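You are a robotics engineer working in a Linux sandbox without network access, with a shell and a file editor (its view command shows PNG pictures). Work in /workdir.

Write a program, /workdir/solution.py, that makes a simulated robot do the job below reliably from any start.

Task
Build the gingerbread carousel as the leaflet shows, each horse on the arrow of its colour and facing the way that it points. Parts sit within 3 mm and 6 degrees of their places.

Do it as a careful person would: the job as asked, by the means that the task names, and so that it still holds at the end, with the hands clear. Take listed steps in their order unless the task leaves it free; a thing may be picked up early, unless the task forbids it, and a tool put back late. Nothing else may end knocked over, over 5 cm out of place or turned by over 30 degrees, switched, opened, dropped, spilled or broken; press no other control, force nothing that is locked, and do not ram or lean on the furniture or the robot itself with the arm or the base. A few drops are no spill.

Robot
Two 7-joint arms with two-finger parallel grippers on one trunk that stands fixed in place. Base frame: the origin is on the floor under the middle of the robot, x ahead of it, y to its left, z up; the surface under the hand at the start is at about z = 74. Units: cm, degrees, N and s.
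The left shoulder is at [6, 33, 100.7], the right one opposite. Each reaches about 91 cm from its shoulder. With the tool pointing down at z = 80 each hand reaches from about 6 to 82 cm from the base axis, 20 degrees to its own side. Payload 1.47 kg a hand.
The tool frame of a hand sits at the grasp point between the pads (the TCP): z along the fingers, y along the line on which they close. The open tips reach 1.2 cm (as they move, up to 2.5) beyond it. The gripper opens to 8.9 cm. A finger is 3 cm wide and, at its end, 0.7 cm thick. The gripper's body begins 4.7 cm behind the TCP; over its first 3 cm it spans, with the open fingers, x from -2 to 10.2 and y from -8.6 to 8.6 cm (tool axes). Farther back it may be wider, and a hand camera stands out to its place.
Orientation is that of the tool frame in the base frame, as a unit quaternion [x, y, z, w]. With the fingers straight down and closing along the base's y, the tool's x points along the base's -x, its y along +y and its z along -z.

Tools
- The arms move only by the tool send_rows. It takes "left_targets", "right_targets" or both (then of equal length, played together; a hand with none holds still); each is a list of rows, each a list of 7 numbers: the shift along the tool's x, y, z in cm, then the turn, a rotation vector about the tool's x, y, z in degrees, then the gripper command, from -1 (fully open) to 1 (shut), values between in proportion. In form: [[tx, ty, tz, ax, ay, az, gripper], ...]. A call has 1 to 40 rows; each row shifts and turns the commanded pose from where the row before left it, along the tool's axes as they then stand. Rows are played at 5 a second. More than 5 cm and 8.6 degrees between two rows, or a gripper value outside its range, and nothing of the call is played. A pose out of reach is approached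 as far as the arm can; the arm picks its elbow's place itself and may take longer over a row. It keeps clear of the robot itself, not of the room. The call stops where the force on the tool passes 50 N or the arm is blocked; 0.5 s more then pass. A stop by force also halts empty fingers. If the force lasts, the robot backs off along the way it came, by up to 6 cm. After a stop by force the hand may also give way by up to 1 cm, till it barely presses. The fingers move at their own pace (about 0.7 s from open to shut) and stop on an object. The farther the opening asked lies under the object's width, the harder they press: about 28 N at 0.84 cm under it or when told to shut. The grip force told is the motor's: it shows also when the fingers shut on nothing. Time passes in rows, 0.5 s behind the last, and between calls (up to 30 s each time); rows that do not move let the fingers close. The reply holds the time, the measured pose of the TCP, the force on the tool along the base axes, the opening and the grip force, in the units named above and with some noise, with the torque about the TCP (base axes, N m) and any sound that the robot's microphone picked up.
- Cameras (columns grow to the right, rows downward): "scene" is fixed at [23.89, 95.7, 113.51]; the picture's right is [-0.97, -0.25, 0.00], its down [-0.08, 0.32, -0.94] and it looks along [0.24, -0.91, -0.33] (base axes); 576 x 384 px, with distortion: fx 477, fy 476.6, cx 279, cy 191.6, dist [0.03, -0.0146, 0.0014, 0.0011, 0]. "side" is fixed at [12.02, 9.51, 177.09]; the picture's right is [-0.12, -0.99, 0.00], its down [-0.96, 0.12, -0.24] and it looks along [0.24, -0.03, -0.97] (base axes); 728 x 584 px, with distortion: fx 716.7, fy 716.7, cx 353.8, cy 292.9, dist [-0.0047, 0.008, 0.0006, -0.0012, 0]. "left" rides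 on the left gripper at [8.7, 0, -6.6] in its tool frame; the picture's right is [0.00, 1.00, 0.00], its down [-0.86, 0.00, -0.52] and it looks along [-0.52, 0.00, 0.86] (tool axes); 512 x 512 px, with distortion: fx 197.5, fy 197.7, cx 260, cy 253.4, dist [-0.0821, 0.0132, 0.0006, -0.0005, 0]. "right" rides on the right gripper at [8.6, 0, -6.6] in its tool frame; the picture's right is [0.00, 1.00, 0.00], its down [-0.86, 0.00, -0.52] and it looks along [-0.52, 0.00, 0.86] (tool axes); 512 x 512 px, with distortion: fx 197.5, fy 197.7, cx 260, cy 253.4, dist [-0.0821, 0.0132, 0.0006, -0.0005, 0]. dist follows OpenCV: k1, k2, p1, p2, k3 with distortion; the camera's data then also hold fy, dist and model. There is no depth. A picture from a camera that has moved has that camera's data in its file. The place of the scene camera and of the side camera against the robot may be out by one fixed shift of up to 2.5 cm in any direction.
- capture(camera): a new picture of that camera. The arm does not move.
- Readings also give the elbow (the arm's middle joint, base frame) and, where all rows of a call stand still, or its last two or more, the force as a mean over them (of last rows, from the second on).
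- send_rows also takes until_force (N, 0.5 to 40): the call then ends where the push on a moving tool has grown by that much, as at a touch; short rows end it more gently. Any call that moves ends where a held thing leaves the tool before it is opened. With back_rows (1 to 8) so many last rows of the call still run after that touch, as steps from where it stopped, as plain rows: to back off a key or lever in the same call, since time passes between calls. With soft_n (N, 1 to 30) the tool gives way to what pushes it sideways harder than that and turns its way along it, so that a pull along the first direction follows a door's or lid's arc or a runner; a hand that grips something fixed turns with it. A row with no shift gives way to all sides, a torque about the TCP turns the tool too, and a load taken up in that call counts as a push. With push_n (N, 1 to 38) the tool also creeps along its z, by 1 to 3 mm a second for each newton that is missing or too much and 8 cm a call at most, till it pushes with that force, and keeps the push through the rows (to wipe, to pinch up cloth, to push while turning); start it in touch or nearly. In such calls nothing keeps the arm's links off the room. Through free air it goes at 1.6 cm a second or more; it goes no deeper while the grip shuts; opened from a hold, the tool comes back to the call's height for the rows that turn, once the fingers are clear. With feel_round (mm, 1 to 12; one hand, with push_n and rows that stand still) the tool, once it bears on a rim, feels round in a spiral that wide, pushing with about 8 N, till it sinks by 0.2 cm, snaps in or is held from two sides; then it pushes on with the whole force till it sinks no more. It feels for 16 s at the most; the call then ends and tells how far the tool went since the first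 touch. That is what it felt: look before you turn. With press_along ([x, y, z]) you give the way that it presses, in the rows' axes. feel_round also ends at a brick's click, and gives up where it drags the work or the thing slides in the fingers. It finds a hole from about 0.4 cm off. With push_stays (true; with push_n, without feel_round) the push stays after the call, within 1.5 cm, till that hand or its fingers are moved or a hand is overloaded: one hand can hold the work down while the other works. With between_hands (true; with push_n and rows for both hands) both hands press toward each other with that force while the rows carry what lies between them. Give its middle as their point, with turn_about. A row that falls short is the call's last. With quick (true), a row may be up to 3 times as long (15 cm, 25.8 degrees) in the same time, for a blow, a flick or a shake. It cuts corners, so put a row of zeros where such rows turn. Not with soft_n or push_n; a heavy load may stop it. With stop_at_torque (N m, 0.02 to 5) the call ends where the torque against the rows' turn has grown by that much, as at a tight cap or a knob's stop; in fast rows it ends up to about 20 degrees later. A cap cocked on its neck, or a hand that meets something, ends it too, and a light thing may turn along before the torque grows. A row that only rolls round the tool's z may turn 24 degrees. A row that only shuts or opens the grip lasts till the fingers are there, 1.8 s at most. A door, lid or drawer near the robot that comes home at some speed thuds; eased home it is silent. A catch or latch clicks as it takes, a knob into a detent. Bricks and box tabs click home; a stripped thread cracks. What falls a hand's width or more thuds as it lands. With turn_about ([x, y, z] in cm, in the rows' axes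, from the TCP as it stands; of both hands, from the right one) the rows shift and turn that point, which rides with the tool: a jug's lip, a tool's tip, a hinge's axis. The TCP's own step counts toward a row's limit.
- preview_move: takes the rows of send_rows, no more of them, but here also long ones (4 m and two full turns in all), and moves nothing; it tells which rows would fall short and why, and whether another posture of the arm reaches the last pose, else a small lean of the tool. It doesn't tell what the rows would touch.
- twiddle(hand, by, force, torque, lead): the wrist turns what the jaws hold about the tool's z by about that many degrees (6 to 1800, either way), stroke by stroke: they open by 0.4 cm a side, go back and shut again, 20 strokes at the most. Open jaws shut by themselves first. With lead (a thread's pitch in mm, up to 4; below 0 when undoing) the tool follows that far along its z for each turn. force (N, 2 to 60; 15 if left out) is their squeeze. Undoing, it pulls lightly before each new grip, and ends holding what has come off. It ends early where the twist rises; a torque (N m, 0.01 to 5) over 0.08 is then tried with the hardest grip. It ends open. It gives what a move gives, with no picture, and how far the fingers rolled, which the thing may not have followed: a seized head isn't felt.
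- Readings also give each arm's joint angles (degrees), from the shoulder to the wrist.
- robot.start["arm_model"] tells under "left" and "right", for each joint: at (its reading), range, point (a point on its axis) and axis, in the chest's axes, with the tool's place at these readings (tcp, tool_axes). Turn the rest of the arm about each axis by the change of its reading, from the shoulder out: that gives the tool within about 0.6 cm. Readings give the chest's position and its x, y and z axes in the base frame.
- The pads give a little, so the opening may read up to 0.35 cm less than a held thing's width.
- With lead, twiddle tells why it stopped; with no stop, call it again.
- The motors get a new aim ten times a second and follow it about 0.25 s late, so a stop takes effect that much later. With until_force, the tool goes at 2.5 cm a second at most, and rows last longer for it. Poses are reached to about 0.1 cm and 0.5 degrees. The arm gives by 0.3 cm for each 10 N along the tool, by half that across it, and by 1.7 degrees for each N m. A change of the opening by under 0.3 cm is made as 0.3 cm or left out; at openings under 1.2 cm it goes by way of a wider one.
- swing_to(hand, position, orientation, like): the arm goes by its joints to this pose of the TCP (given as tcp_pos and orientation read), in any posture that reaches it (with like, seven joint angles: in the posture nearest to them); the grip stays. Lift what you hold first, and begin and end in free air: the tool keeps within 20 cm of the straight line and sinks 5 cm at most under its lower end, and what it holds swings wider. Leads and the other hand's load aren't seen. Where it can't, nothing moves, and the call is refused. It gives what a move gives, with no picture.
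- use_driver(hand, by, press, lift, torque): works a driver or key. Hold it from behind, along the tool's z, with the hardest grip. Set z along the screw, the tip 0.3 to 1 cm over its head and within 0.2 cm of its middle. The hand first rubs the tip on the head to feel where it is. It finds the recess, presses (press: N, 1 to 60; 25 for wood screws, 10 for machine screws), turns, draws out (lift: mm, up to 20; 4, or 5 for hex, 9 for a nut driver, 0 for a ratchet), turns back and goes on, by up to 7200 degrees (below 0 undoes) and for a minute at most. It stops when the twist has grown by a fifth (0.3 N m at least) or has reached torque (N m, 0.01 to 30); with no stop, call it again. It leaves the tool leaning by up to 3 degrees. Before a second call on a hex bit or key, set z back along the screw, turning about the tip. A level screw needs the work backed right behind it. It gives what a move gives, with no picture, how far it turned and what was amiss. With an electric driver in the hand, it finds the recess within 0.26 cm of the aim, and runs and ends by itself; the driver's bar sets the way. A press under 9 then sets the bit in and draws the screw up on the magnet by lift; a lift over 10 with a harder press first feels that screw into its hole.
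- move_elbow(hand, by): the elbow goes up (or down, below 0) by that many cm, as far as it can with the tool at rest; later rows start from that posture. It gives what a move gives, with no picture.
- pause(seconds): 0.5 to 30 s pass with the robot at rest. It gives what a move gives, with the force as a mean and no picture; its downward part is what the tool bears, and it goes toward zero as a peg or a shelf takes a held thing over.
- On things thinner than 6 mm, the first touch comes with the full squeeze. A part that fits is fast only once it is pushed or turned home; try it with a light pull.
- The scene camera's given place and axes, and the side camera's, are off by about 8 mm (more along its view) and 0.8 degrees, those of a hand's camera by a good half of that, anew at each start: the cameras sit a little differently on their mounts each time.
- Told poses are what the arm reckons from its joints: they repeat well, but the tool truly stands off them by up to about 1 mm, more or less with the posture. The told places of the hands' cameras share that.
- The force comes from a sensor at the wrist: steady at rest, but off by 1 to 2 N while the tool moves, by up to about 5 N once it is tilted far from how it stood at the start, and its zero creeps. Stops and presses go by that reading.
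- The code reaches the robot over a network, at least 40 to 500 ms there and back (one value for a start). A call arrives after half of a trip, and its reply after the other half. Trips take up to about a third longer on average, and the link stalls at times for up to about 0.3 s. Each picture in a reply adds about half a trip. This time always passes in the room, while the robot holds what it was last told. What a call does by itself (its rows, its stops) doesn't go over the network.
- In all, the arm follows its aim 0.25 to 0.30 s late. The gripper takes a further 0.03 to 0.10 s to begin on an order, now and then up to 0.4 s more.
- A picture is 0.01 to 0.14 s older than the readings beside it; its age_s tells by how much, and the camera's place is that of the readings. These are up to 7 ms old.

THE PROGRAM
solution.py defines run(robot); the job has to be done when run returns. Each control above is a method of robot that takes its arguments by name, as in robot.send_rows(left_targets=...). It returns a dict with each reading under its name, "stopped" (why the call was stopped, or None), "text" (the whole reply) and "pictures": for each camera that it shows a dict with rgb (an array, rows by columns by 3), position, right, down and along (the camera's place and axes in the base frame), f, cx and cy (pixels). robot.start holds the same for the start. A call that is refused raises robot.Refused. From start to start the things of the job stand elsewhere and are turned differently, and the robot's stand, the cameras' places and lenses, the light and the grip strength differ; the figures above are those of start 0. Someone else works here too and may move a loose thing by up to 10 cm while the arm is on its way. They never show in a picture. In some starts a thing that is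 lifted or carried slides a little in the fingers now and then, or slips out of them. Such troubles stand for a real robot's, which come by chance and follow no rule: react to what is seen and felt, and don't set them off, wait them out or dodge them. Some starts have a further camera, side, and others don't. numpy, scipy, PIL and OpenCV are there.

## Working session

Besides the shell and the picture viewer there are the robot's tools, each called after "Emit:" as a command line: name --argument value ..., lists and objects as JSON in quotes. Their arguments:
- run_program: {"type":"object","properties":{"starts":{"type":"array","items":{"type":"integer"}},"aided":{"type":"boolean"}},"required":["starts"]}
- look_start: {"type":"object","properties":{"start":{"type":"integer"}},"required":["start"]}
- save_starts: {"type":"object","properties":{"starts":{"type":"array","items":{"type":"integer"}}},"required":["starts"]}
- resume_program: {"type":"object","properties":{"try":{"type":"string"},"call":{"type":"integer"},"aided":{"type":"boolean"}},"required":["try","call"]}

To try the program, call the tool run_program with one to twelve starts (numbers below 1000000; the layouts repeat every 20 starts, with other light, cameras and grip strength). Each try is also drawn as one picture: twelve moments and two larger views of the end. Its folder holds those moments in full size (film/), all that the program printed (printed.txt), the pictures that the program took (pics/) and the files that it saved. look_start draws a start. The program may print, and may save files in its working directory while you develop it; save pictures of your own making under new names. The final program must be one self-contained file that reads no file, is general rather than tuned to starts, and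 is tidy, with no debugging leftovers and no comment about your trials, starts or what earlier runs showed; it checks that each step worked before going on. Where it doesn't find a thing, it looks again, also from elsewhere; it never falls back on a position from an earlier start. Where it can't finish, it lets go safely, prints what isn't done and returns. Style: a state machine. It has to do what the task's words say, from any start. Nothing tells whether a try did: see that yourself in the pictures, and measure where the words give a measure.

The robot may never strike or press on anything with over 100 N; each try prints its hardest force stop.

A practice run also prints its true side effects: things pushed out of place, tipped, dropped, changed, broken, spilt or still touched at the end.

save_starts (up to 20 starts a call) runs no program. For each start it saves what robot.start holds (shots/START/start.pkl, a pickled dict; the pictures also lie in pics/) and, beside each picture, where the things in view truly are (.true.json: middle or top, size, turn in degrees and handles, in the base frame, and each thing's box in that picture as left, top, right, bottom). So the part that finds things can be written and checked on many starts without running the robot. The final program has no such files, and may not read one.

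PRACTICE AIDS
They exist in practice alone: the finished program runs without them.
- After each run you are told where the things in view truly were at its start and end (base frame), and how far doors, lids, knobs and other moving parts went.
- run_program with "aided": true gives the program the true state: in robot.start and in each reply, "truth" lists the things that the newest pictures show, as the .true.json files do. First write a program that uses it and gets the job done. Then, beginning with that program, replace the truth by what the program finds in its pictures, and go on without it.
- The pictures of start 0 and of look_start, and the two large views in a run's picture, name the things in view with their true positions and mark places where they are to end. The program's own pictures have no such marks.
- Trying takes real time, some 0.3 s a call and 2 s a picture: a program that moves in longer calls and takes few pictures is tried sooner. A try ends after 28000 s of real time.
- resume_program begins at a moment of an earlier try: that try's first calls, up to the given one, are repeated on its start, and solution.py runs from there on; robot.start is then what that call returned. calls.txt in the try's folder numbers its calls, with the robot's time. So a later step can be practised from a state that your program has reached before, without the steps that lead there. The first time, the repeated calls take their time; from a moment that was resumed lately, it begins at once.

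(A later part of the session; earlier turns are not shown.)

```bash
cd /workdir; cat src/a_head.py src/b_models.py
```

```text
"""Builds the gingerbread carousel.

Each hand camera is first calibrated on the carousel's base. Every part is then found by its
colours, measured by fitting a solid model to the edges in the pictures, gripped lightly, measured
again in the fingers and lowered into its seat under a force guard. Units: cm, degrees, N.
"""
from collections import namedtuple

import cv2
import numpy as np
from scipy.ndimage import gaussian_filter1d, map_coordinates
from scipy.optimize import least_squares
from scipy.spatial import ConvexHull
from scipy.spatial.transform import Rotation


# ---------------------------------------------------------------------------------- geometry

def pose(place=(0, 0, 0), rotation=None):
    """A 4 x 4 rigid transform."""
    T = np.eye(4)
    T[:3, 3] = place
    if rotation is not None:
        T[:3, :3] = rotation.as_matrix()
    return T


def turn(axes, *angles):
    return pose(rotation=Rotation.from_euler(axes, angles if len(angles) > 1 else angles[0], degrees=True))


def upright(place, yaw=0.0):
    return pose(place) @ turn('z', yaw)


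def pointing_down(place, yaw, pitch=0.0, roll=0.0):
    """A tool pose with the fingers down and the camera's side toward yaw."""
    return upright(place, yaw) @ turn('XYX', 180, -pitch, roll)


def step(six):
    """The transform of a shift (cm) and a rotation vector (degrees)."""
    return pose(six[:3], Rotation.from_rotvec(six[3:], degrees=True))


def unstep(T):
    return np.r_[T[:3, 3], Rotation.from_matrix(T[:3, :3]).as_rotvec(degrees=True)]


def inverse(T):
    return np.linalg.inv(T)


def apply(T, points):
    return np.asarray(points, float) @ T[:3, :3].T + T[:3, 3]


def shifted(T, by):
    return pose(by) @ T


def raised(T, by):
    return shifted(T, (0, 0, by))


def at_height(T, height):
    return raised(T, height - T[2, 3])


def levelled(T, axes, within=5):
    """T, turned so that one of the given axes is plumb, if it nearly is."""
    for axis in T[:3, axes].T:
        if abs(axis[2]) > np.cos(np.radians(within)):
            return pose(T[:3, 3], Rotation.from_rotvec(np.cross(axis, (0, 0, np.sign(axis[2])))) * Rotation.from_matrix(T[:3, :3]))
    return T


def yaw_of(T):
    return np.degrees(np.arctan2(T[1, 0], T[0, 0]))


def pitch_of(tool):
    """How far a tool leans toward its camera's side."""
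    return -np.degrees(np.arcsin(tool[2, 0]))


def tilt_of(T):
    return np.degrees(np.arccos(min(1.0, abs(T[2, 2]))))


def wrap(angle):
    return (angle + 180) % 360 - 180


def apart(A, B):
    """The level distance between two poses."""
    return np.linalg.norm(A[:2, 3] - B[:2, 3])


def unit(vectors):
    return vectors / np.linalg.norm(vectors, axis=-1, keepdims=True)


def lattice(*axes):
    return np.stack(np.meshgrid(*axes, indexing='ij'), -1).reshape(-1, len(axes))


def span(reach, pitch):
    count = int(round(reach / pitch))
    return np.arange(-count, count + 1) * pitch


class Solid:
    """A convex piece of a model. Its colour may be None (any); a mute piece only hides others."""

    def __init__(self, colour, points, mute=False):
        hull = ConvexHull(points)
        facet, corner = np.nonzero(hull.neighbors > np.arange(len(hull.neighbors))[:, None])
        self.colour, self.mute = colour, mute
        self.points = hull.points[hull.vertices]
        self.centre = self.points.mean(0)
        self.radius = np.linalg.norm(self.points - self.centre, axis=1).max()
        self.facets = hull.equations
        self.planes = np.unique(hull.equations.round(6), axis=0)
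        self.sides = np.c_[facet, hull.neighbors[facet, corner]]
        self.ends = hull.points[hull.simplices[facet[:, None], (corner[:, None] + [1, 2]) % 3]]

    def outline(self, eye, spacing):
        """Points along the silhouette seen from eye, and the outward directions across the view."""
        facing = self.facets[:, :3] @ eye + self.facets[:, 3] > 0
        ends = self.ends[facing[self.sides[:, 0]] != facing[self.sides[:, 1]]]
        if not len(ends):
            return np.zeros((0, 3)), np.zeros((0, 3))
        across = np.cross(ends[:, 1] - ends[:, 0], unit(ends.mean(1) - eye))
        lengths = np.linalg.norm(across, axis=1)
        total = np.cumsum(lengths)
        marks = np.arange(spacing / 2, total[-1], spacing)
        which = np.searchsorted(total, marks)
        share = ((total[which] - marks) / lengths[which])[:, None]
        points = ends[which, 0] * share + ends[which, 1] * (1 - share)
        outward = unit(across[which])
        return points, outward * np.sign(np.sum(outward * (points - self.centre), 1))[:, None]

    def ranges(self, eye, rays):
        """How far each ray from eye runs till it meets the piece (inf if it misses)."""
        ranges = np.full(len(rays), np.inf)
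        near = np.linalg.norm(np.cross(rays, self.centre - eye), axis=1) < self.radius
        slope = rays[near] @ self.planes[:, :3].T + 1e-12
        crossing = -(self.planes[:, :3] @ eye + self.planes[:, 3]) / slope
        enter = np.where(slope < 0, crossing, 0).max(1, initial=0)
        leave = np.where(slope > 0, crossing, np.inf).min(1)
        ranges[near] = np.where(enter < leave, enter, np.inf)
        return ranges


def inner_points(pieces, count=50):
    """Points spread through some pieces of a model."""
    random = np.random.default_rng(0)
    sizes, points = np.array([piece.radius ** 2 for piece in pieces]), []
    for piece in random.choice(pieces, count, p=sizes / sizes.sum()):
        a, b = random.choice(piece.points, 2)
        point = a + random.beta(0.4, 0.4) * (b - a)
        points.append(point - 0.12 * unit(point - piece.centre + 1e-6))
    return np.array(points)


def lathe(profile, at=(0, 0), sides=32):
    """The corners of a body of revolution with the given (radius, height) profile."""
    angles = (np.arange(sides) + 0.5) * 2 * np.pi / sides
    return [(at[0] + r * np.cos(a), at[1] + r * np.sin(a), z) for r, z in profile for a in angles]


def disc(radius, low, high, at=(0, 0), sides=32):
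    return lathe([(radius, low), (radius, high)], at, sides)


def slab(outline, thickness):
    """The corners of an upright plate with the given (x, z) outline."""
    return [(x, y, z) for x, z in outline for y in (-thickness / 2, thickness / 2)]


def box(xs, ys, zs):
    return lattice(xs, ys, zs)


# ---------------------------------------------------------------------------- the kit's parts

ARROW_COLOURS = ('yellow', 'purple', 'pink', 'blue', 'green')
HOLES = [turn('z', 72 * k) @ pose((7.8, 0, 0)) for k in range(5)]
SLOTS = [turn('z', 72 * k + 36) @ upright((6.4, 0, 0), 90) for k in range(5)]


def base_model(colours):
    """The base, with its origin in the middle of its top."""
    model = [Solid('brown', disc(9.4, -1.5, 0), mute=True), Solid(None, disc(1.84, 0, 0.002))]
    for hole, slot, colour in zip(HOLES, SLOTS, colours):
        head = [(x, y, z) for x, y in ((1.8, -1.5), (1.8, 1.5), (3.22, 0)) for z in (0, 0.066)]
        model += [Solid('dark', disc(0.52, 0, 0.002, hole[:2, 3], 16)),
                  Solid(colour, apply(slot, box((-1.92, 1.8), (-1.11, 1.11), (0, 0.066)))),
                  Solid(colour, apply(slot, head)),
                  Solid('dark', apply(slot, box((-1.53, 1.53), (-0.43, 0.43), (0.066, 0.068))))]
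    return model


def horse_model(colour):
    """A horse that faces +x, with its origin under the middle of its foot."""
    dough = [
        [(-1.3, 0), (1.3, 0), (1.48, 0.2), (1.48, 1.93), (-1.48, 1.93), (-1.48, 0.2)],
        [(-1.46, 1.93), (-0.95, 1.93), (-0.76, 3.0), (-1.43, 2.73)],
        [(-1.43, 2.73), (-0.76, 3.0), (-1.83, 3.53)],
        [(0.61, 1.93), (1.22, 1.93), (1.22, 3.0), (0.61, 3.0)],
        [(1.75, 2.43), (2.02, 2.55), (1.88, 3.5), (1.55, 3.7), (1.55, 3.03)],
        [(-0.76, 3.0), (-0.1, 2.88), (1.55, 3.03), (1.55, 4.24), (-1.52, 4.24), (-1.83, 3.53)],
        [(-2.5, 3.0), (-2.35, 2.96), (-1.83, 3.53), (-1.52, 4.24), (-2.11, 4.38), (-2.5, 3.66)],
        [(0.47, 4.24), (1.55, 4.24), (1.88, 5.57), (1.73, 6.0), (1.48, 5.8), (0.8, 5.2)],
        [(1.55, 4.65), (2.36, 4.26), (2.51, 4.6), (2.25, 5.12), (1.88, 5.57), (1.5, 5.2)]]
    icing = [[(-1.11, 4.4), (0.45, 4.38), (0.43, 4.26), (-1.1, 4.26)],
             [(-1.1, 4.26), (0.43, 4.26), (0.3, 3.48), (-0.4, 3.15), (-1.01, 3.46)],
             [(0.45, 4.55), (0.8, 4.48), (1.07, 5.03), (0.72, 5.43)],
             [(1.07, 5.03), (1.55, 5.46), (1.42, 5.85), (0.72, 5.43)]]
    return [Solid('brown', slab(part, 0.8)) for part in dough] + [Solid(colour, slab(part, 0.9)) for part in icing]


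def star_model():
    """The star in the x-z plane, with its origin at the end of its pin."""
    corners = [((0.83 if k % 2 else 1.67) * np.sin(k * np.pi / 5), 3.6 + (0.83 if k % 2 else 1.67) * np.cos(k * np.pi / 5))
               for k in range(10)]
    rays = [[corners[k - 1], corners[k], corners[k + 1], (0, 3.6)] for k in range(0, 10, 2)]
    return [Solid('yellow', slab(ray, 0.8)) for ray in rays] + [Solid(None, lathe([(0.13, 0), (0.26, 0.15), (0.26, 2.8)], sides=12))]


def piping(start, end):
    """A line of white icing on the roof, between two (radius, angle) places."""
    a, b = (radius * np.array([np.cos(np.radians(angle)), np.sin(np.radians(angle))]) for radius, angle in (start, end))
    side = 0.1 * unit(b - a)[::-1] * [1, -1]
    return Solid('white', [(*corner, z) for corner in (a - side, a + side, b - side, b + side) for z in (0.85, 0.99)])


def roof_model():
    """The roof, with its origin in the middle of its underside."""
    model = [Solid('brown', disc(9.5, 0, 0.85, sides=72)), Solid('brown', disc(2.0, 0.85, 2.45)), Solid(None, disc(0.7, 2.45, 2.452))]
    model += [Solid(None, disc(0.65, 0.85, 0.852, hole[:2, 3], 20)) for hole in HOLES]
    model += [piping((3.0, angle), (6.18, angle)) for angle in range(0, 360, 72)]
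    return model + [piping((9.21, angle), (8.9, angle + half)) for angle in range(0, 360, 18) for half in (-9, 9)]


def column_model():
    model = [Solid('tan', lathe([(1.68, 0), (1.8, 0.15), (1.8, 2.55)]))]
    for ring in 2.68 + 1.53 * np.arange(5):
        model += [Solid('white', disc(1.91, ring - 0.125, ring + 0.125)), Solid('tan', disc(1.8, ring + 0.125, min(ring + 1.405, 9.6)))]
    return model + [Solid('tan', lathe([(0.55, 9.6), (0.55, 10.3), (0.3, 10.8)], sides=16))]


def stripe_patch(start, first):
    """An eighth of a turn of a stick's red spiral, which rises by 4.5 cm a turn from the angle start."""
    return Solid('red', [apply(turn('z', start + angle), (0.503, 0, np.clip(angle / 80 + side, 0.15, 11.45)))
                         for angle in first + np.array([0, 22.5, 45]) for side in (-0.38, 0.38)])


STICK = [Solid('candy', lathe([(0.35, 0), (0.5, 0.15), (0.5, 11.45), (0.35, 11.6)], sides=16))]
STRIPED_STICK = STICK + [stripe_patch(start, first) for start in (0, 180) for first in np.arange(11.25, 900, 45)]
GUMDROP = [Solid('green', lathe([(1.11, 0), (1.11, 1.2), (0.87, 1.85), (0.4, 2.14), (0.05, 2.19)]))]
CONE = [Solid('tan', lathe([(2.54, 0), (2.62, 0.1), (2.62, 1.45), (2.45, 2.18), (0.71, 5.62)])),
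        Solid('dark', disc(0.28, 5.62, 5.622, sides=12))]
STAR, ROOF, COLUMN = star_model(), roof_model(), column_model()

# Plainer shapes for the search, in the colours that the parts blur to from afar.
PLAIN_STICK = [Solid('striped', disc(0.49, 0, 11.6, sides=12))]
PLAIN_COLUMN = [Solid('wafer', disc(1.85, 0, 9.6))]
PLAIN_ROOF = [Solid('brown', disc(8.9, 0.75, 0.85)), Solid('brown', disc(2.0, 0.85, 2.45))]
PLAIN_ROOF += [Solid('white', disc(0.65, 0.85, 0.852, hole[:2, 3], 12)) for hole in HOLES]


def finger_reach(opening):
    """How far the fingertips lie beyond the TCP."""
    return float(np.interp(opening, [1, 4, 7, 8.9], [2.5, 2.3, 1.85, 1.2]))


def hand_model(opening):
    """The gripper and its camera in the tool frame."""
    tip, half = finger_reach(opening), opening / 2
    model = [box((-3, 3.4), (-5.8, 5.8), (-20, -5.2)), box((-6, -3), (-2, 2), (-14, -7.3))]
    for side in (-1, 1):
        link = [(half + 0.2, tip - 4), (half + 1.5, tip - 4), (5.8 + 0.32 * opening, tip - 6.5), (5.8, -5.5), (1.2, -5.5)]
        model += [box((-1.52, 1.52), (side * half, side * (half + 0.72)), (tip - 3.9, tip)),
                  box((-0.95, 0.95), (side * half, side * (half + 1.45)), (tip - 4.2, tip - 0.8)),
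                  [(x, side * y, z) for x in (-1.35, 1.35) for y, z in link]]
    return [Solid('dark', points) for points in model]
```

```bash
cd /workdir; cp -r src src_v11; cat src/c_vision.py
```

```text
# ------------------------------------------------------------------------------------ vision

# Hue (middle, half width) and the least and greatest saturation of each colour.
COLOURS = {
    'brown': (22, 8, 0.52, 1.1), 'tan': (35, 6, 0.49, 0.8), 'wafer': (34, 6, 0.25, 0.8), 'yellow': (52, 12, 0.40, 1.1),
    'green': (125, 35, 0.27, 1.1), 'blue': (213, 25, 0.30, 1.1), 'purple': (275, 28, 0.25, 1.1),
    'pink': (333, 20, 0.25, 0.66), 'red': (0, 13, 0.40, 1.1), 'rosy': (0, 13, 0.17, 1.1), 'white': (0, 360, -1, 0.25),
}
LOOKALIKES = {'rosy': ('candy', 'pink', 'purple', 'blue'), 'pink': ('candy', 'pink'), 'wafer': ('tan',)}


def ramp(values, width):
    return np.clip(0.5 + values / width, 0, 1)


def colour_cast(rgb):
    """The tint that the camera gives to white, from the palest of the picture's bright places."""
    pixels = cv2.resize(rgb[:300], None, fx=0.25, fy=0.25, interpolation=cv2.INTER_AREA).reshape(-1, 3) + 1
    value = pixels.max(1)
    pixels = pixels[(value >= min(np.percentile(value, 40), 200)) & (value < 255)]
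    paleness = pixels.min(1) / pixels.max(1)
    pixels = pixels[paleness >= np.percentile(paleness, 75)]
    return np.median(pixels / pixels.mean(1, keepdims=True), axis=0)


class View:
    """One picture. mount is the camera's true pose against the one that the robot tells."""

    def __init__(self, picture, mount=np.eye(4), offset=(0, 0, 0), cast=None):
        axes = np.c_[picture['right'], picture['down'], picture['along']]
        self.told = pose(np.add(picture['position'], offset), Rotation.from_matrix(axes))
        self.pose = self.told @ mount
        self.focal = np.array([picture['f'], picture.get('fy', picture['f'])])
        self.middle = np.array([picture['cx'], picture['cy']])
        self.distortion = picture.get('dist', np.zeros(5))
        rgb = np.asarray(picture['rgb'], np.float32)
        self.cast = colour_cast(rgb) if cast is None else cast
        self.rgb = (rgb / self.cast * 215 / np.percentile(rgb.max(2), 88)).astype(np.float32)
        self.masks, self.others, self.open_rows = {}, [], len(self.rgb)

    @property
    def eye(self):
        return self.pose[:3, 3]

    def project(self, points):
        local = (points - self.eye) @ self.pose[:3, :3]
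        x, y = np.moveaxis(local[..., :2] / np.maximum(local[..., 2:], 1e-3), -1, 0)
        k1, k2, p1, p2, k3 = self.distortion
        r = np.minimum(x * x + y * y, 5.0)
        gain = 1 + r * (k1 + r * (k2 + r * k3))
        bent = np.stack([x * gain + 2 * p1 * x * y + p2 * (r + 2 * x * x),
                         y * gain + 2 * p2 * x * y + p1 * (r + 2 * y * y)], -1)
        return bent * self.focal + self.middle

    def shows(self, pixels, margin=4):
        return np.all((pixels > margin) & (pixels < np.array(self.rgb.shape[1::-1]) - 1 - margin), -1)

    def mask(self, colour):
        """How well each pixel has the colour, from 0 to 1."""
        if colour not in self.masks:
            hsv = cv2.cvtColor(cv2.GaussianBlur(self.rgb, (0, 0), 0.6) / 255, cv2.COLOR_RGB2HSV)
            hue, saturation, value = np.moveaxis(hsv, -1, 0)
            if colour == 'dark':
                mask = ramp(0.27 - value, 0.2)
            elif colour == 'striped':
                red, green, blue = np.moveaxis(cv2.GaussianBlur(self.rgb, (0, 0), 1.2) + 25, -1, 0)
                mask = ramp(np.log(red * blue / green ** 2) - 0.06, 0.08) * ramp(red / blue - 1.05, 0.1) * ramp(25 - abs(wrap(hue)), 10)
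            elif colour == 'candy':
                mask = np.maximum(self.mask('red'), self.mask('white'))
            else:
                middle, half, least, most = COLOURS[colour]
                mask = (ramp(half - abs(wrap(hue - middle)), 0.5 * half) * ramp(saturation - least, 0.12)
                        * ramp(most - saturation, 0.12) * ramp(value - (0.25 if colour == 'white' else 0.08), 0.08))
            self.masks[colour] = mask.astype(np.float32)
        return self.masks[colour]

    def match(self, colours, pixels):
        """How well pixels[i] (any shape) have colours[i]; 0.5 where the colour is None."""
        result = np.full(pixels.shape[:-1], 0.5)
        for colour in set(colours) - {None}:
            rows = colours == colour
            result[rows] = sample(self.mask(colour), pixels[rows])
        return result


def sample(image, pixels):
    return map_coordinates(image, [pixels[..., 1], pixels[..., 0]], order=1)


def first_hit(model, eye, rays):
    """For each ray, the index of the first piece of the model that it meets (-1: none), and how far."""
    ranges = np.array([piece.ranges(eye, rays) for piece in model] + [np.full(len(rays), 1e6)])
    index = ranges.argmin(0)
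    return np.where(index == len(model), -1, index), ranges.min(0)


class Contour:
    """The edges of a model that a view should show, in the model's frame.

    others lists further (model, pose) pairs that may stand in the way.
    """

    def __init__(self, view, model, T, others=(), spacing=1.5):
        eye = apply(inverse(T), view.eye)
        self.view, self.pixel = view, np.linalg.norm(eye - model[0].centre) / view.focal[0]
        lines = [(i, *piece.outline(eye, spacing * self.pixel)) for i, piece in enumerate(model) if not piece.mute]
        owner = np.concatenate([np.full(len(points), i) for i, points, _ in lines])
        points, outward = (np.vstack([line[k] for line in lines]) for k in (1, 2))
        colours = np.array([piece.colour for piece in model] + ['none'], object)
        depth = np.linalg.norm(points - eye, axis=1)
        inner, _ = first_hit(model, eye, unit(points - 0.7 * self.pixel * outward - eye))
        keep = (inner == owner) & view.shows(view.project(apply(T, points)))
        probes = unit(points + 0.7 * self.pixel * outward - eye)
        outer, outer_depth = first_hit(model, eye, probes)
        keep &= (colours[outer] != colours[owner]) & (outer_depth > depth - 1.0)
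        for other, U in [*others, *view.others]:
            for side in (-2, 2):
                rays = unit(apply(inverse(U) @ T, points + side * self.pixel * outward) - apply(inverse(U), view.eye))
                keep &= first_hit(other, apply(inverse(U), view.eye), rays)[1] > depth - 0.3
        self.points, self.outward, self.colours = points[keep], outward[keep], colours[owner][keep]

    def contrast(self, poses, margin=1.5):
        """For each pose, the sum over the edges of how much more of their colour lies inside than outside."""
        sides = self.points[:, None] + np.array([-1, 1])[:, None] * margin * self.pixel * self.outward[:, None]
        scores = []
        for batch in np.array_split(poses, len(poses) // 50 + 1):
            world = np.moveaxis(sides.reshape(-1, 3) @ batch[:, :3, :3].swapaxes(1, 2) + batch[:, None, :3, 3], 0, 1)
            match = self.view.match(self.colours, self.view.project(world).reshape(len(sides), 2, len(batch), 2))
            scores.append((match[:, 0] - match[:, 1]).sum(0))
        return np.concatenate(scores)

    def seek(self, T, reach):
        """Finds the picture's edge near each point, within reach pixels along the normal."""
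        view = self.view
        start = view.project(apply(T, self.points))
        tangent = np.cross(self.outward, unit(self.points - apply(inverse(T), view.eye)))
        along = unit(view.project(apply(T, self.points + 0.01 * tangent)) - start)
        self.normal = along[:, ::-1] * [1, -1]
        self.normal *= np.sign(np.sum(self.normal * (view.project(apply(T, self.points + 0.01 * self.outward)) - start), 1))[:, None]
        offsets = span(reach + 2, 0.25)
        line = start[:, None] + offsets[:, None] * self.normal[:, None]
        strip = line[:, :, None] + np.array([-0.8, 0, 0.8])[:, None] * along[:, None, None]
        rgb = np.stack([sample(view.rgb[..., c], strip) for c in range(3)], -1)
        across = gaussian_filter1d(rgb.mean(2), 2.4, axis=1, order=1, mode='nearest') * 4
        sideways = gaussian_filter1d(rgb[:, :, 2] - rgb[:, :, 0], 2.4, axis=1, mode='nearest') / 1.6
        strength = np.linalg.norm(across, axis=2)
        match = view.match(self.colours, line)
        merit = (strength - np.linalg.norm(sideways, axis=2))[:, 6:-6]
        merit *= (0.3 + match[:, :-12]) * (1.3 - match[:, 12:]) * np.exp(-0.5 * (offsets[6:-6] / (reach + 0.5)) ** 2)
        before, peak, after = strength[:, 5:-7], strength[:, 6:-6], strength[:, 7:-5]
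        merit *= (peak >= before) & (peak >= after)
        best = np.arange(len(merit)), merit.argmax(1)
        a, b, c = before[best], peak[best], after[best]
        offset = offsets[6:-6][best[1]] + 0.25 * np.clip((a - c) / (2 * (a - 2 * b + c) - 1e-9), -1, 1)
        self.found = start + offset[:, None] * self.normal
        self.weight = np.clip(merit[best] / 8, 0, 1) * (b > 3)

    def errors(self, T):
        return np.sum((self.view.project(apply(T, self.points)) - self.found) * self.normal, 1)


class Fit:
    """A pose of a model, refined till its edges lie on those of the views.

    slack says how far (cm, degrees) the truth may lie from the guess, along and about the axes of
    pivot (the model's own if left out); 0 holds a freedom fixed. met is the number of the
    model's edge points that were met, and support their share.
    """
    NOISE, SWELL = 0.6, 0.04    # the scatter of edges (pixels), and how much too fat or thin (cm) a model may be

    def __init__(self, views, model, guess, slack, others=(), pivot=None, reaches=(3, 2, 1.5)):
        pivot = guess if pivot is None else pivot
        slack, change, rest = np.r_[slack, self.SWELL], np.zeros(7), inverse(pivot) @ guess
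        free = np.flatnonzero(slack)
        for reach in reaches:
            contours = [Contour(view, model, pivot @ step(change[:6]) @ rest, others) for view in views]
            for contour in contours:
                contour.seek(pivot @ step(change[:6]) @ rest, reach)
            weight = np.concatenate([contour.weight for contour in contours])

            def errors(x):
                return np.concatenate([contour.errors(pivot @ step(x[:6]) @ rest) + x[6] / contour.pixel for contour in contours])

            for scale in (reach / 2, reach / 3, reach / 4, reach / 4):
                error = errors(change)
                slope = np.array([errors(change + 0.01 * np.eye(7)[k]) - error for k in free]).T / 0.01
                trust = weight / (1 + (error / scale) ** 2) / self.NOISE ** 2
                information = slope.T @ (slope * trust[:, None]) + np.diag(slack[free] ** -2)
                change[free] -= np.linalg.solve(information, slope.T @ (trust * error) + change[free] / slack[free] ** 2)
        self.pose, self.change, self.contours, self.count = pivot @ step(change[:6]) @ rest, change, contours, len(weight)
        self.spread = np.linalg.inv(information)[:-1, :-1]
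        self.met = float(np.sum(np.sqrt(weight) * (abs(errors(change)) < 0.8)))
        self.support = self.met / max(self.count, 12)


def best_pose(views, model, guess, changes, others=(), pivot=None, margin=1.5):
    """Of the changes to guess, the one whose outline best parts the model's colours, and its score (1 at most)."""
    pivot = guess if pivot is None else pivot
    moves = np.tile(np.eye(4), (len(changes), 1, 1))
    moves[:, :3, :3], moves[:, :3, 3] = Rotation.from_rotvec(changes[:, 3:], degrees=True).as_matrix(), changes[:, :3]
    poses = pivot @ moves @ inverse(pivot) @ guess
    contours = [Contour(view, model, guess, others, spacing=2.5) for view in views]
    scores = sum(contour.contrast(poses, margin) for contour in contours)
    return poses[scores.argmax()], float(scores.max() / max(10, sum(len(contour.points) for contour in contours)))


def level_changes(reach, pitch, yaws=(0,)):
    return lattice(span(reach, pitch), span(reach, pitch), [0], [0], [0], yaws)


GRID_X, GRID_Y = np.arange(12, 80, 0.4), np.arange(-70, 70, 0.4)


def likely_places(views, marks, height, spacing):
    """Places on the table, best first, where the views show a thing's marks.

    A mark is (colour, height over the thing's origin, radius of a ring, share of it in that colour);
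    a share below 0 counts against the place.
    """
    total, seen = 0, 0
    for view in views:
        score, inside = 0, True
        for colour, z, radius, share in marks:
            pixels = view.project(lattice(GRID_X, GRID_Y, [height + z])).reshape(len(GRID_X), len(GRID_Y), 2)
            ring = abs(np.hypot(*np.meshgrid(*[span(radius + 0.8, 0.4)] * 2)) - radius) < 0.25 + 0.11 * radius
            score += np.minimum(cv2.filter2D(sample(view.mask(colour), pixels), -1, ring / ring.sum()) / share, 1.5)
            inside &= view.shows(pixels) & (pixels[..., 1] < view.open_rows)
        total, seen = total + inside * np.minimum(score / sum(mark[3] > 0 for mark in marks), 1.2), seen + inside
    score = cv2.GaussianBlur(total / (seen + 0.3), (0, 0), 0.7)
    places = []
    while score.max() > 0.25 and len(places) < 14:
        i, j = np.unravel_index(score.argmax(), score.shape)
        places.append(np.array([GRID_X[i], GRID_Y[j], height]))
        score[np.hypot(GRID_X[:, None] - GRID_X[i], GRID_Y - GRID_Y[j]) < spacing] = 0
    return places


class Clue:
    """Where a view shows some colours, apart from the known (model, pose) pairs. The first colour is the telling one."""

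    def __init__(self, view, colours, known):
        taken, self.level = np.zeros((2, *view.rgb.shape[:2]), np.float32)
        pieces = [(piece.colour, apply(T, piece.points)) for model, T in known for piece in model]
        for colour, points in sorted(pieces, key=lambda piece: piece[1][:, 2].mean()):
            ahead = points[unit(points - view.eye) @ view.pose[:3, 2] > 0.2]
            if len(ahead):
                outline = cv2.convexHull(view.project(ahead).round().astype(np.int32))
                cv2.fillConvexPoly(self.level, outline, float(points[:, 2].mean()))
                cv2.fillConvexPoly(taken, outline, float(colour in LOOKALIKES.get(colours[0], colours[:1])))
        taken[int(view.open_rows):] = 1
        self.view, self.clear = view, 1 - cv2.dilate(taken, np.ones((5, 5)))
        self.masks = [view.mask(colour) * self.clear for colour in colours]
        if colours[0] == 'rosy':        # a stick's stripes are run together, and thin fringes dropped
            self.masks[0] = np.tanh(4 * cv2.GaussianBlur(cv2.medianBlur(self.masks[0], 3), (0, 0), 3.5))

    def at(self, image, points):
        """The image's values where the view shows these points; 0 if they are hidden or outside it."""
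        column, row = np.moveaxis(np.clip(self.view.project(points) + 1.5, 0, np.add(image.shape[::-1], 1)).astype(int), -1, 0)
        return np.pad(image, 1)[row, column] * (np.pad(self.level, 1)[row, column] < points[..., 2] + 0.5)


def blobs(clues, points, size):
    """Of the points, those at which two or more views agree on a patch of the telling colour of about this size, best first."""
    votes, seen = [], 0
    for clue in clues:
        width = size * clue.view.focal[0] / (clue.view.eye[2] - points[:, 2].min()) / 3
        patch = cv2.GaussianBlur(clue.masks[0], (0, 0), width) - cv2.GaussianBlur(clue.masks[0], (0, 0), 4 * width)
        votes.append(clue.at(np.sqrt(np.maximum(patch, 0)), points))
        seen += clue.at(clue.clear, points)
    score, places = (np.sum(votes, 0) - np.max(votes, 0)) / np.maximum(seen, 2), []
    while score.max() > 0.1 and len(places) < 5:
        places.append(points[score.argmax()])
        score[np.linalg.norm(points[:, :2] - places[-1][:2], axis=1) < 3] = 0
    return places


def tumbled_poses(clues, samples, place, floor):
    """Poses, best first, that put a thing's sample points (an array for each colour) where the views show their colours.

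    Many poses near the place climb side by side, so that rival poses survive. The view that agrees best counts least.
    """
    random, middle = np.random.default_rng(0), samples[0].mean(0)
    images = [[cv2.GaussianBlur(mask + 0.4 * (1 - clue.clear), (0, 0), 1) - 0.4 for mask in clue.masks] for clue in clues]

    def score(turns, places):
        total = 0
        for k, group in enumerate(samples):
            points = np.einsum('nij,kj->nki', turns.as_matrix(), group - middle) + places[:, None]
            votes = np.sort([clue.at(image[k], points).mean(1) for clue, image in zip(clues, images)], axis=0)
            total += np.average(votes, 0, [1] * (len(votes) - 1) + [0.25]) / (1 + k)
            total -= 0.2 * np.maximum(floor - points[..., 2].min(1), 0)
        return total

    turns = Rotation.random(8000, random)
    places = place + random.normal(0, 0.4, (8000, 3)) - turns.apply(random.choice(samples[0] - middle, 8000)) * random.random((8000, 1))
    best = np.argsort(-score(turns, places))[:150]
    for width in np.geomspace(1, 0.06, 16):
        kept, noise = np.repeat(best, 12), random.normal(0, width, (len(best) * 12, 6))
        noise[::12] = 0
        turns, places = Rotation.from_rotvec(0.25 * noise[:, 3:]) * turns[kept], places[kept] + 0.6 * noise[:, :3]
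        scores = score(turns, places)
        best = 12 * np.arange(len(best)) + scores.reshape(-1, 12).argmax(1)
    return [pose(places[k], turns[k]) @ pose(-middle) for k in best[np.argsort(-scores[best])]]


def arrow_ring(view, place):
    """How far (cm) the arrows round a place are from an even ring, the base's pose, and their colours in order.

    The base's x axis runs through the first hole after the green arrow.
    """
    ground = lattice(span(10, 0.2), span(10, 0.2), [0])
    ground = place + ground[np.linalg.norm(ground, axis=1) < 10]
    weights = np.array([sample(view.mask(colour), view.project(ground)) > 0.7 for colour in ARROW_COLOURS])
    if weights.sum(1).min() < 40:
        return np.inf, None, None
    spots = np.array([np.median(ground[weight], axis=0) for weight in weights])
    centre = spots.mean(0)
    angles = np.degrees(np.arctan2(*(spots - centre).T[1::-1]))
    order = np.argsort((angles - angles[ARROW_COLOURS.index('green')] - 1) % 360)
    offsets = angles[order] - 72 * np.arange(5) - 40
    base = upright(centre, offsets[0] + wrap(offsets - offsets[0]).mean())
    misses = [np.linalg.norm(apply(base @ slot, (0.45, 0, 0)) - spot) for slot, spot in zip(SLOTS, spots[order])]
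    return np.mean(misses), base, [ARROW_COLOURS[k] for k in order]


def calibrate(views, base):
    """The camera's mount and the base's pose that explain where each view sees the base.

    Each view comes with the base's pose as fitted in that view alone.
    """
    def errors(x):
        mount, T = step(x[:6]), upright(x[6:9], x[9])
        rows = [x[:6] / [0.5, 0.5, 0.5, 0.5, 0.5, 0.5]]
        for view, fit in views:
            seen = view.told @ mount @ inverse(view.pose) @ fit.pose
            spread = fit.spread + np.diag([0.03] * 3 + [0.06] * 3) ** 2
            rows.append(np.linalg.solve(np.linalg.cholesky(spread), unstep(inverse(seen) @ T)))
        return np.concatenate(rows)

    result = least_squares(errors, np.r_[np.zeros(6), base[:3, 3], yaw_of(base)], loss='soft_l1', f_scale=2.0)
    return step(result.x[:6]), upright(result.x[6:9], result.x[9]), np.sqrt(np.mean(result.fun[6:] ** 2))
```

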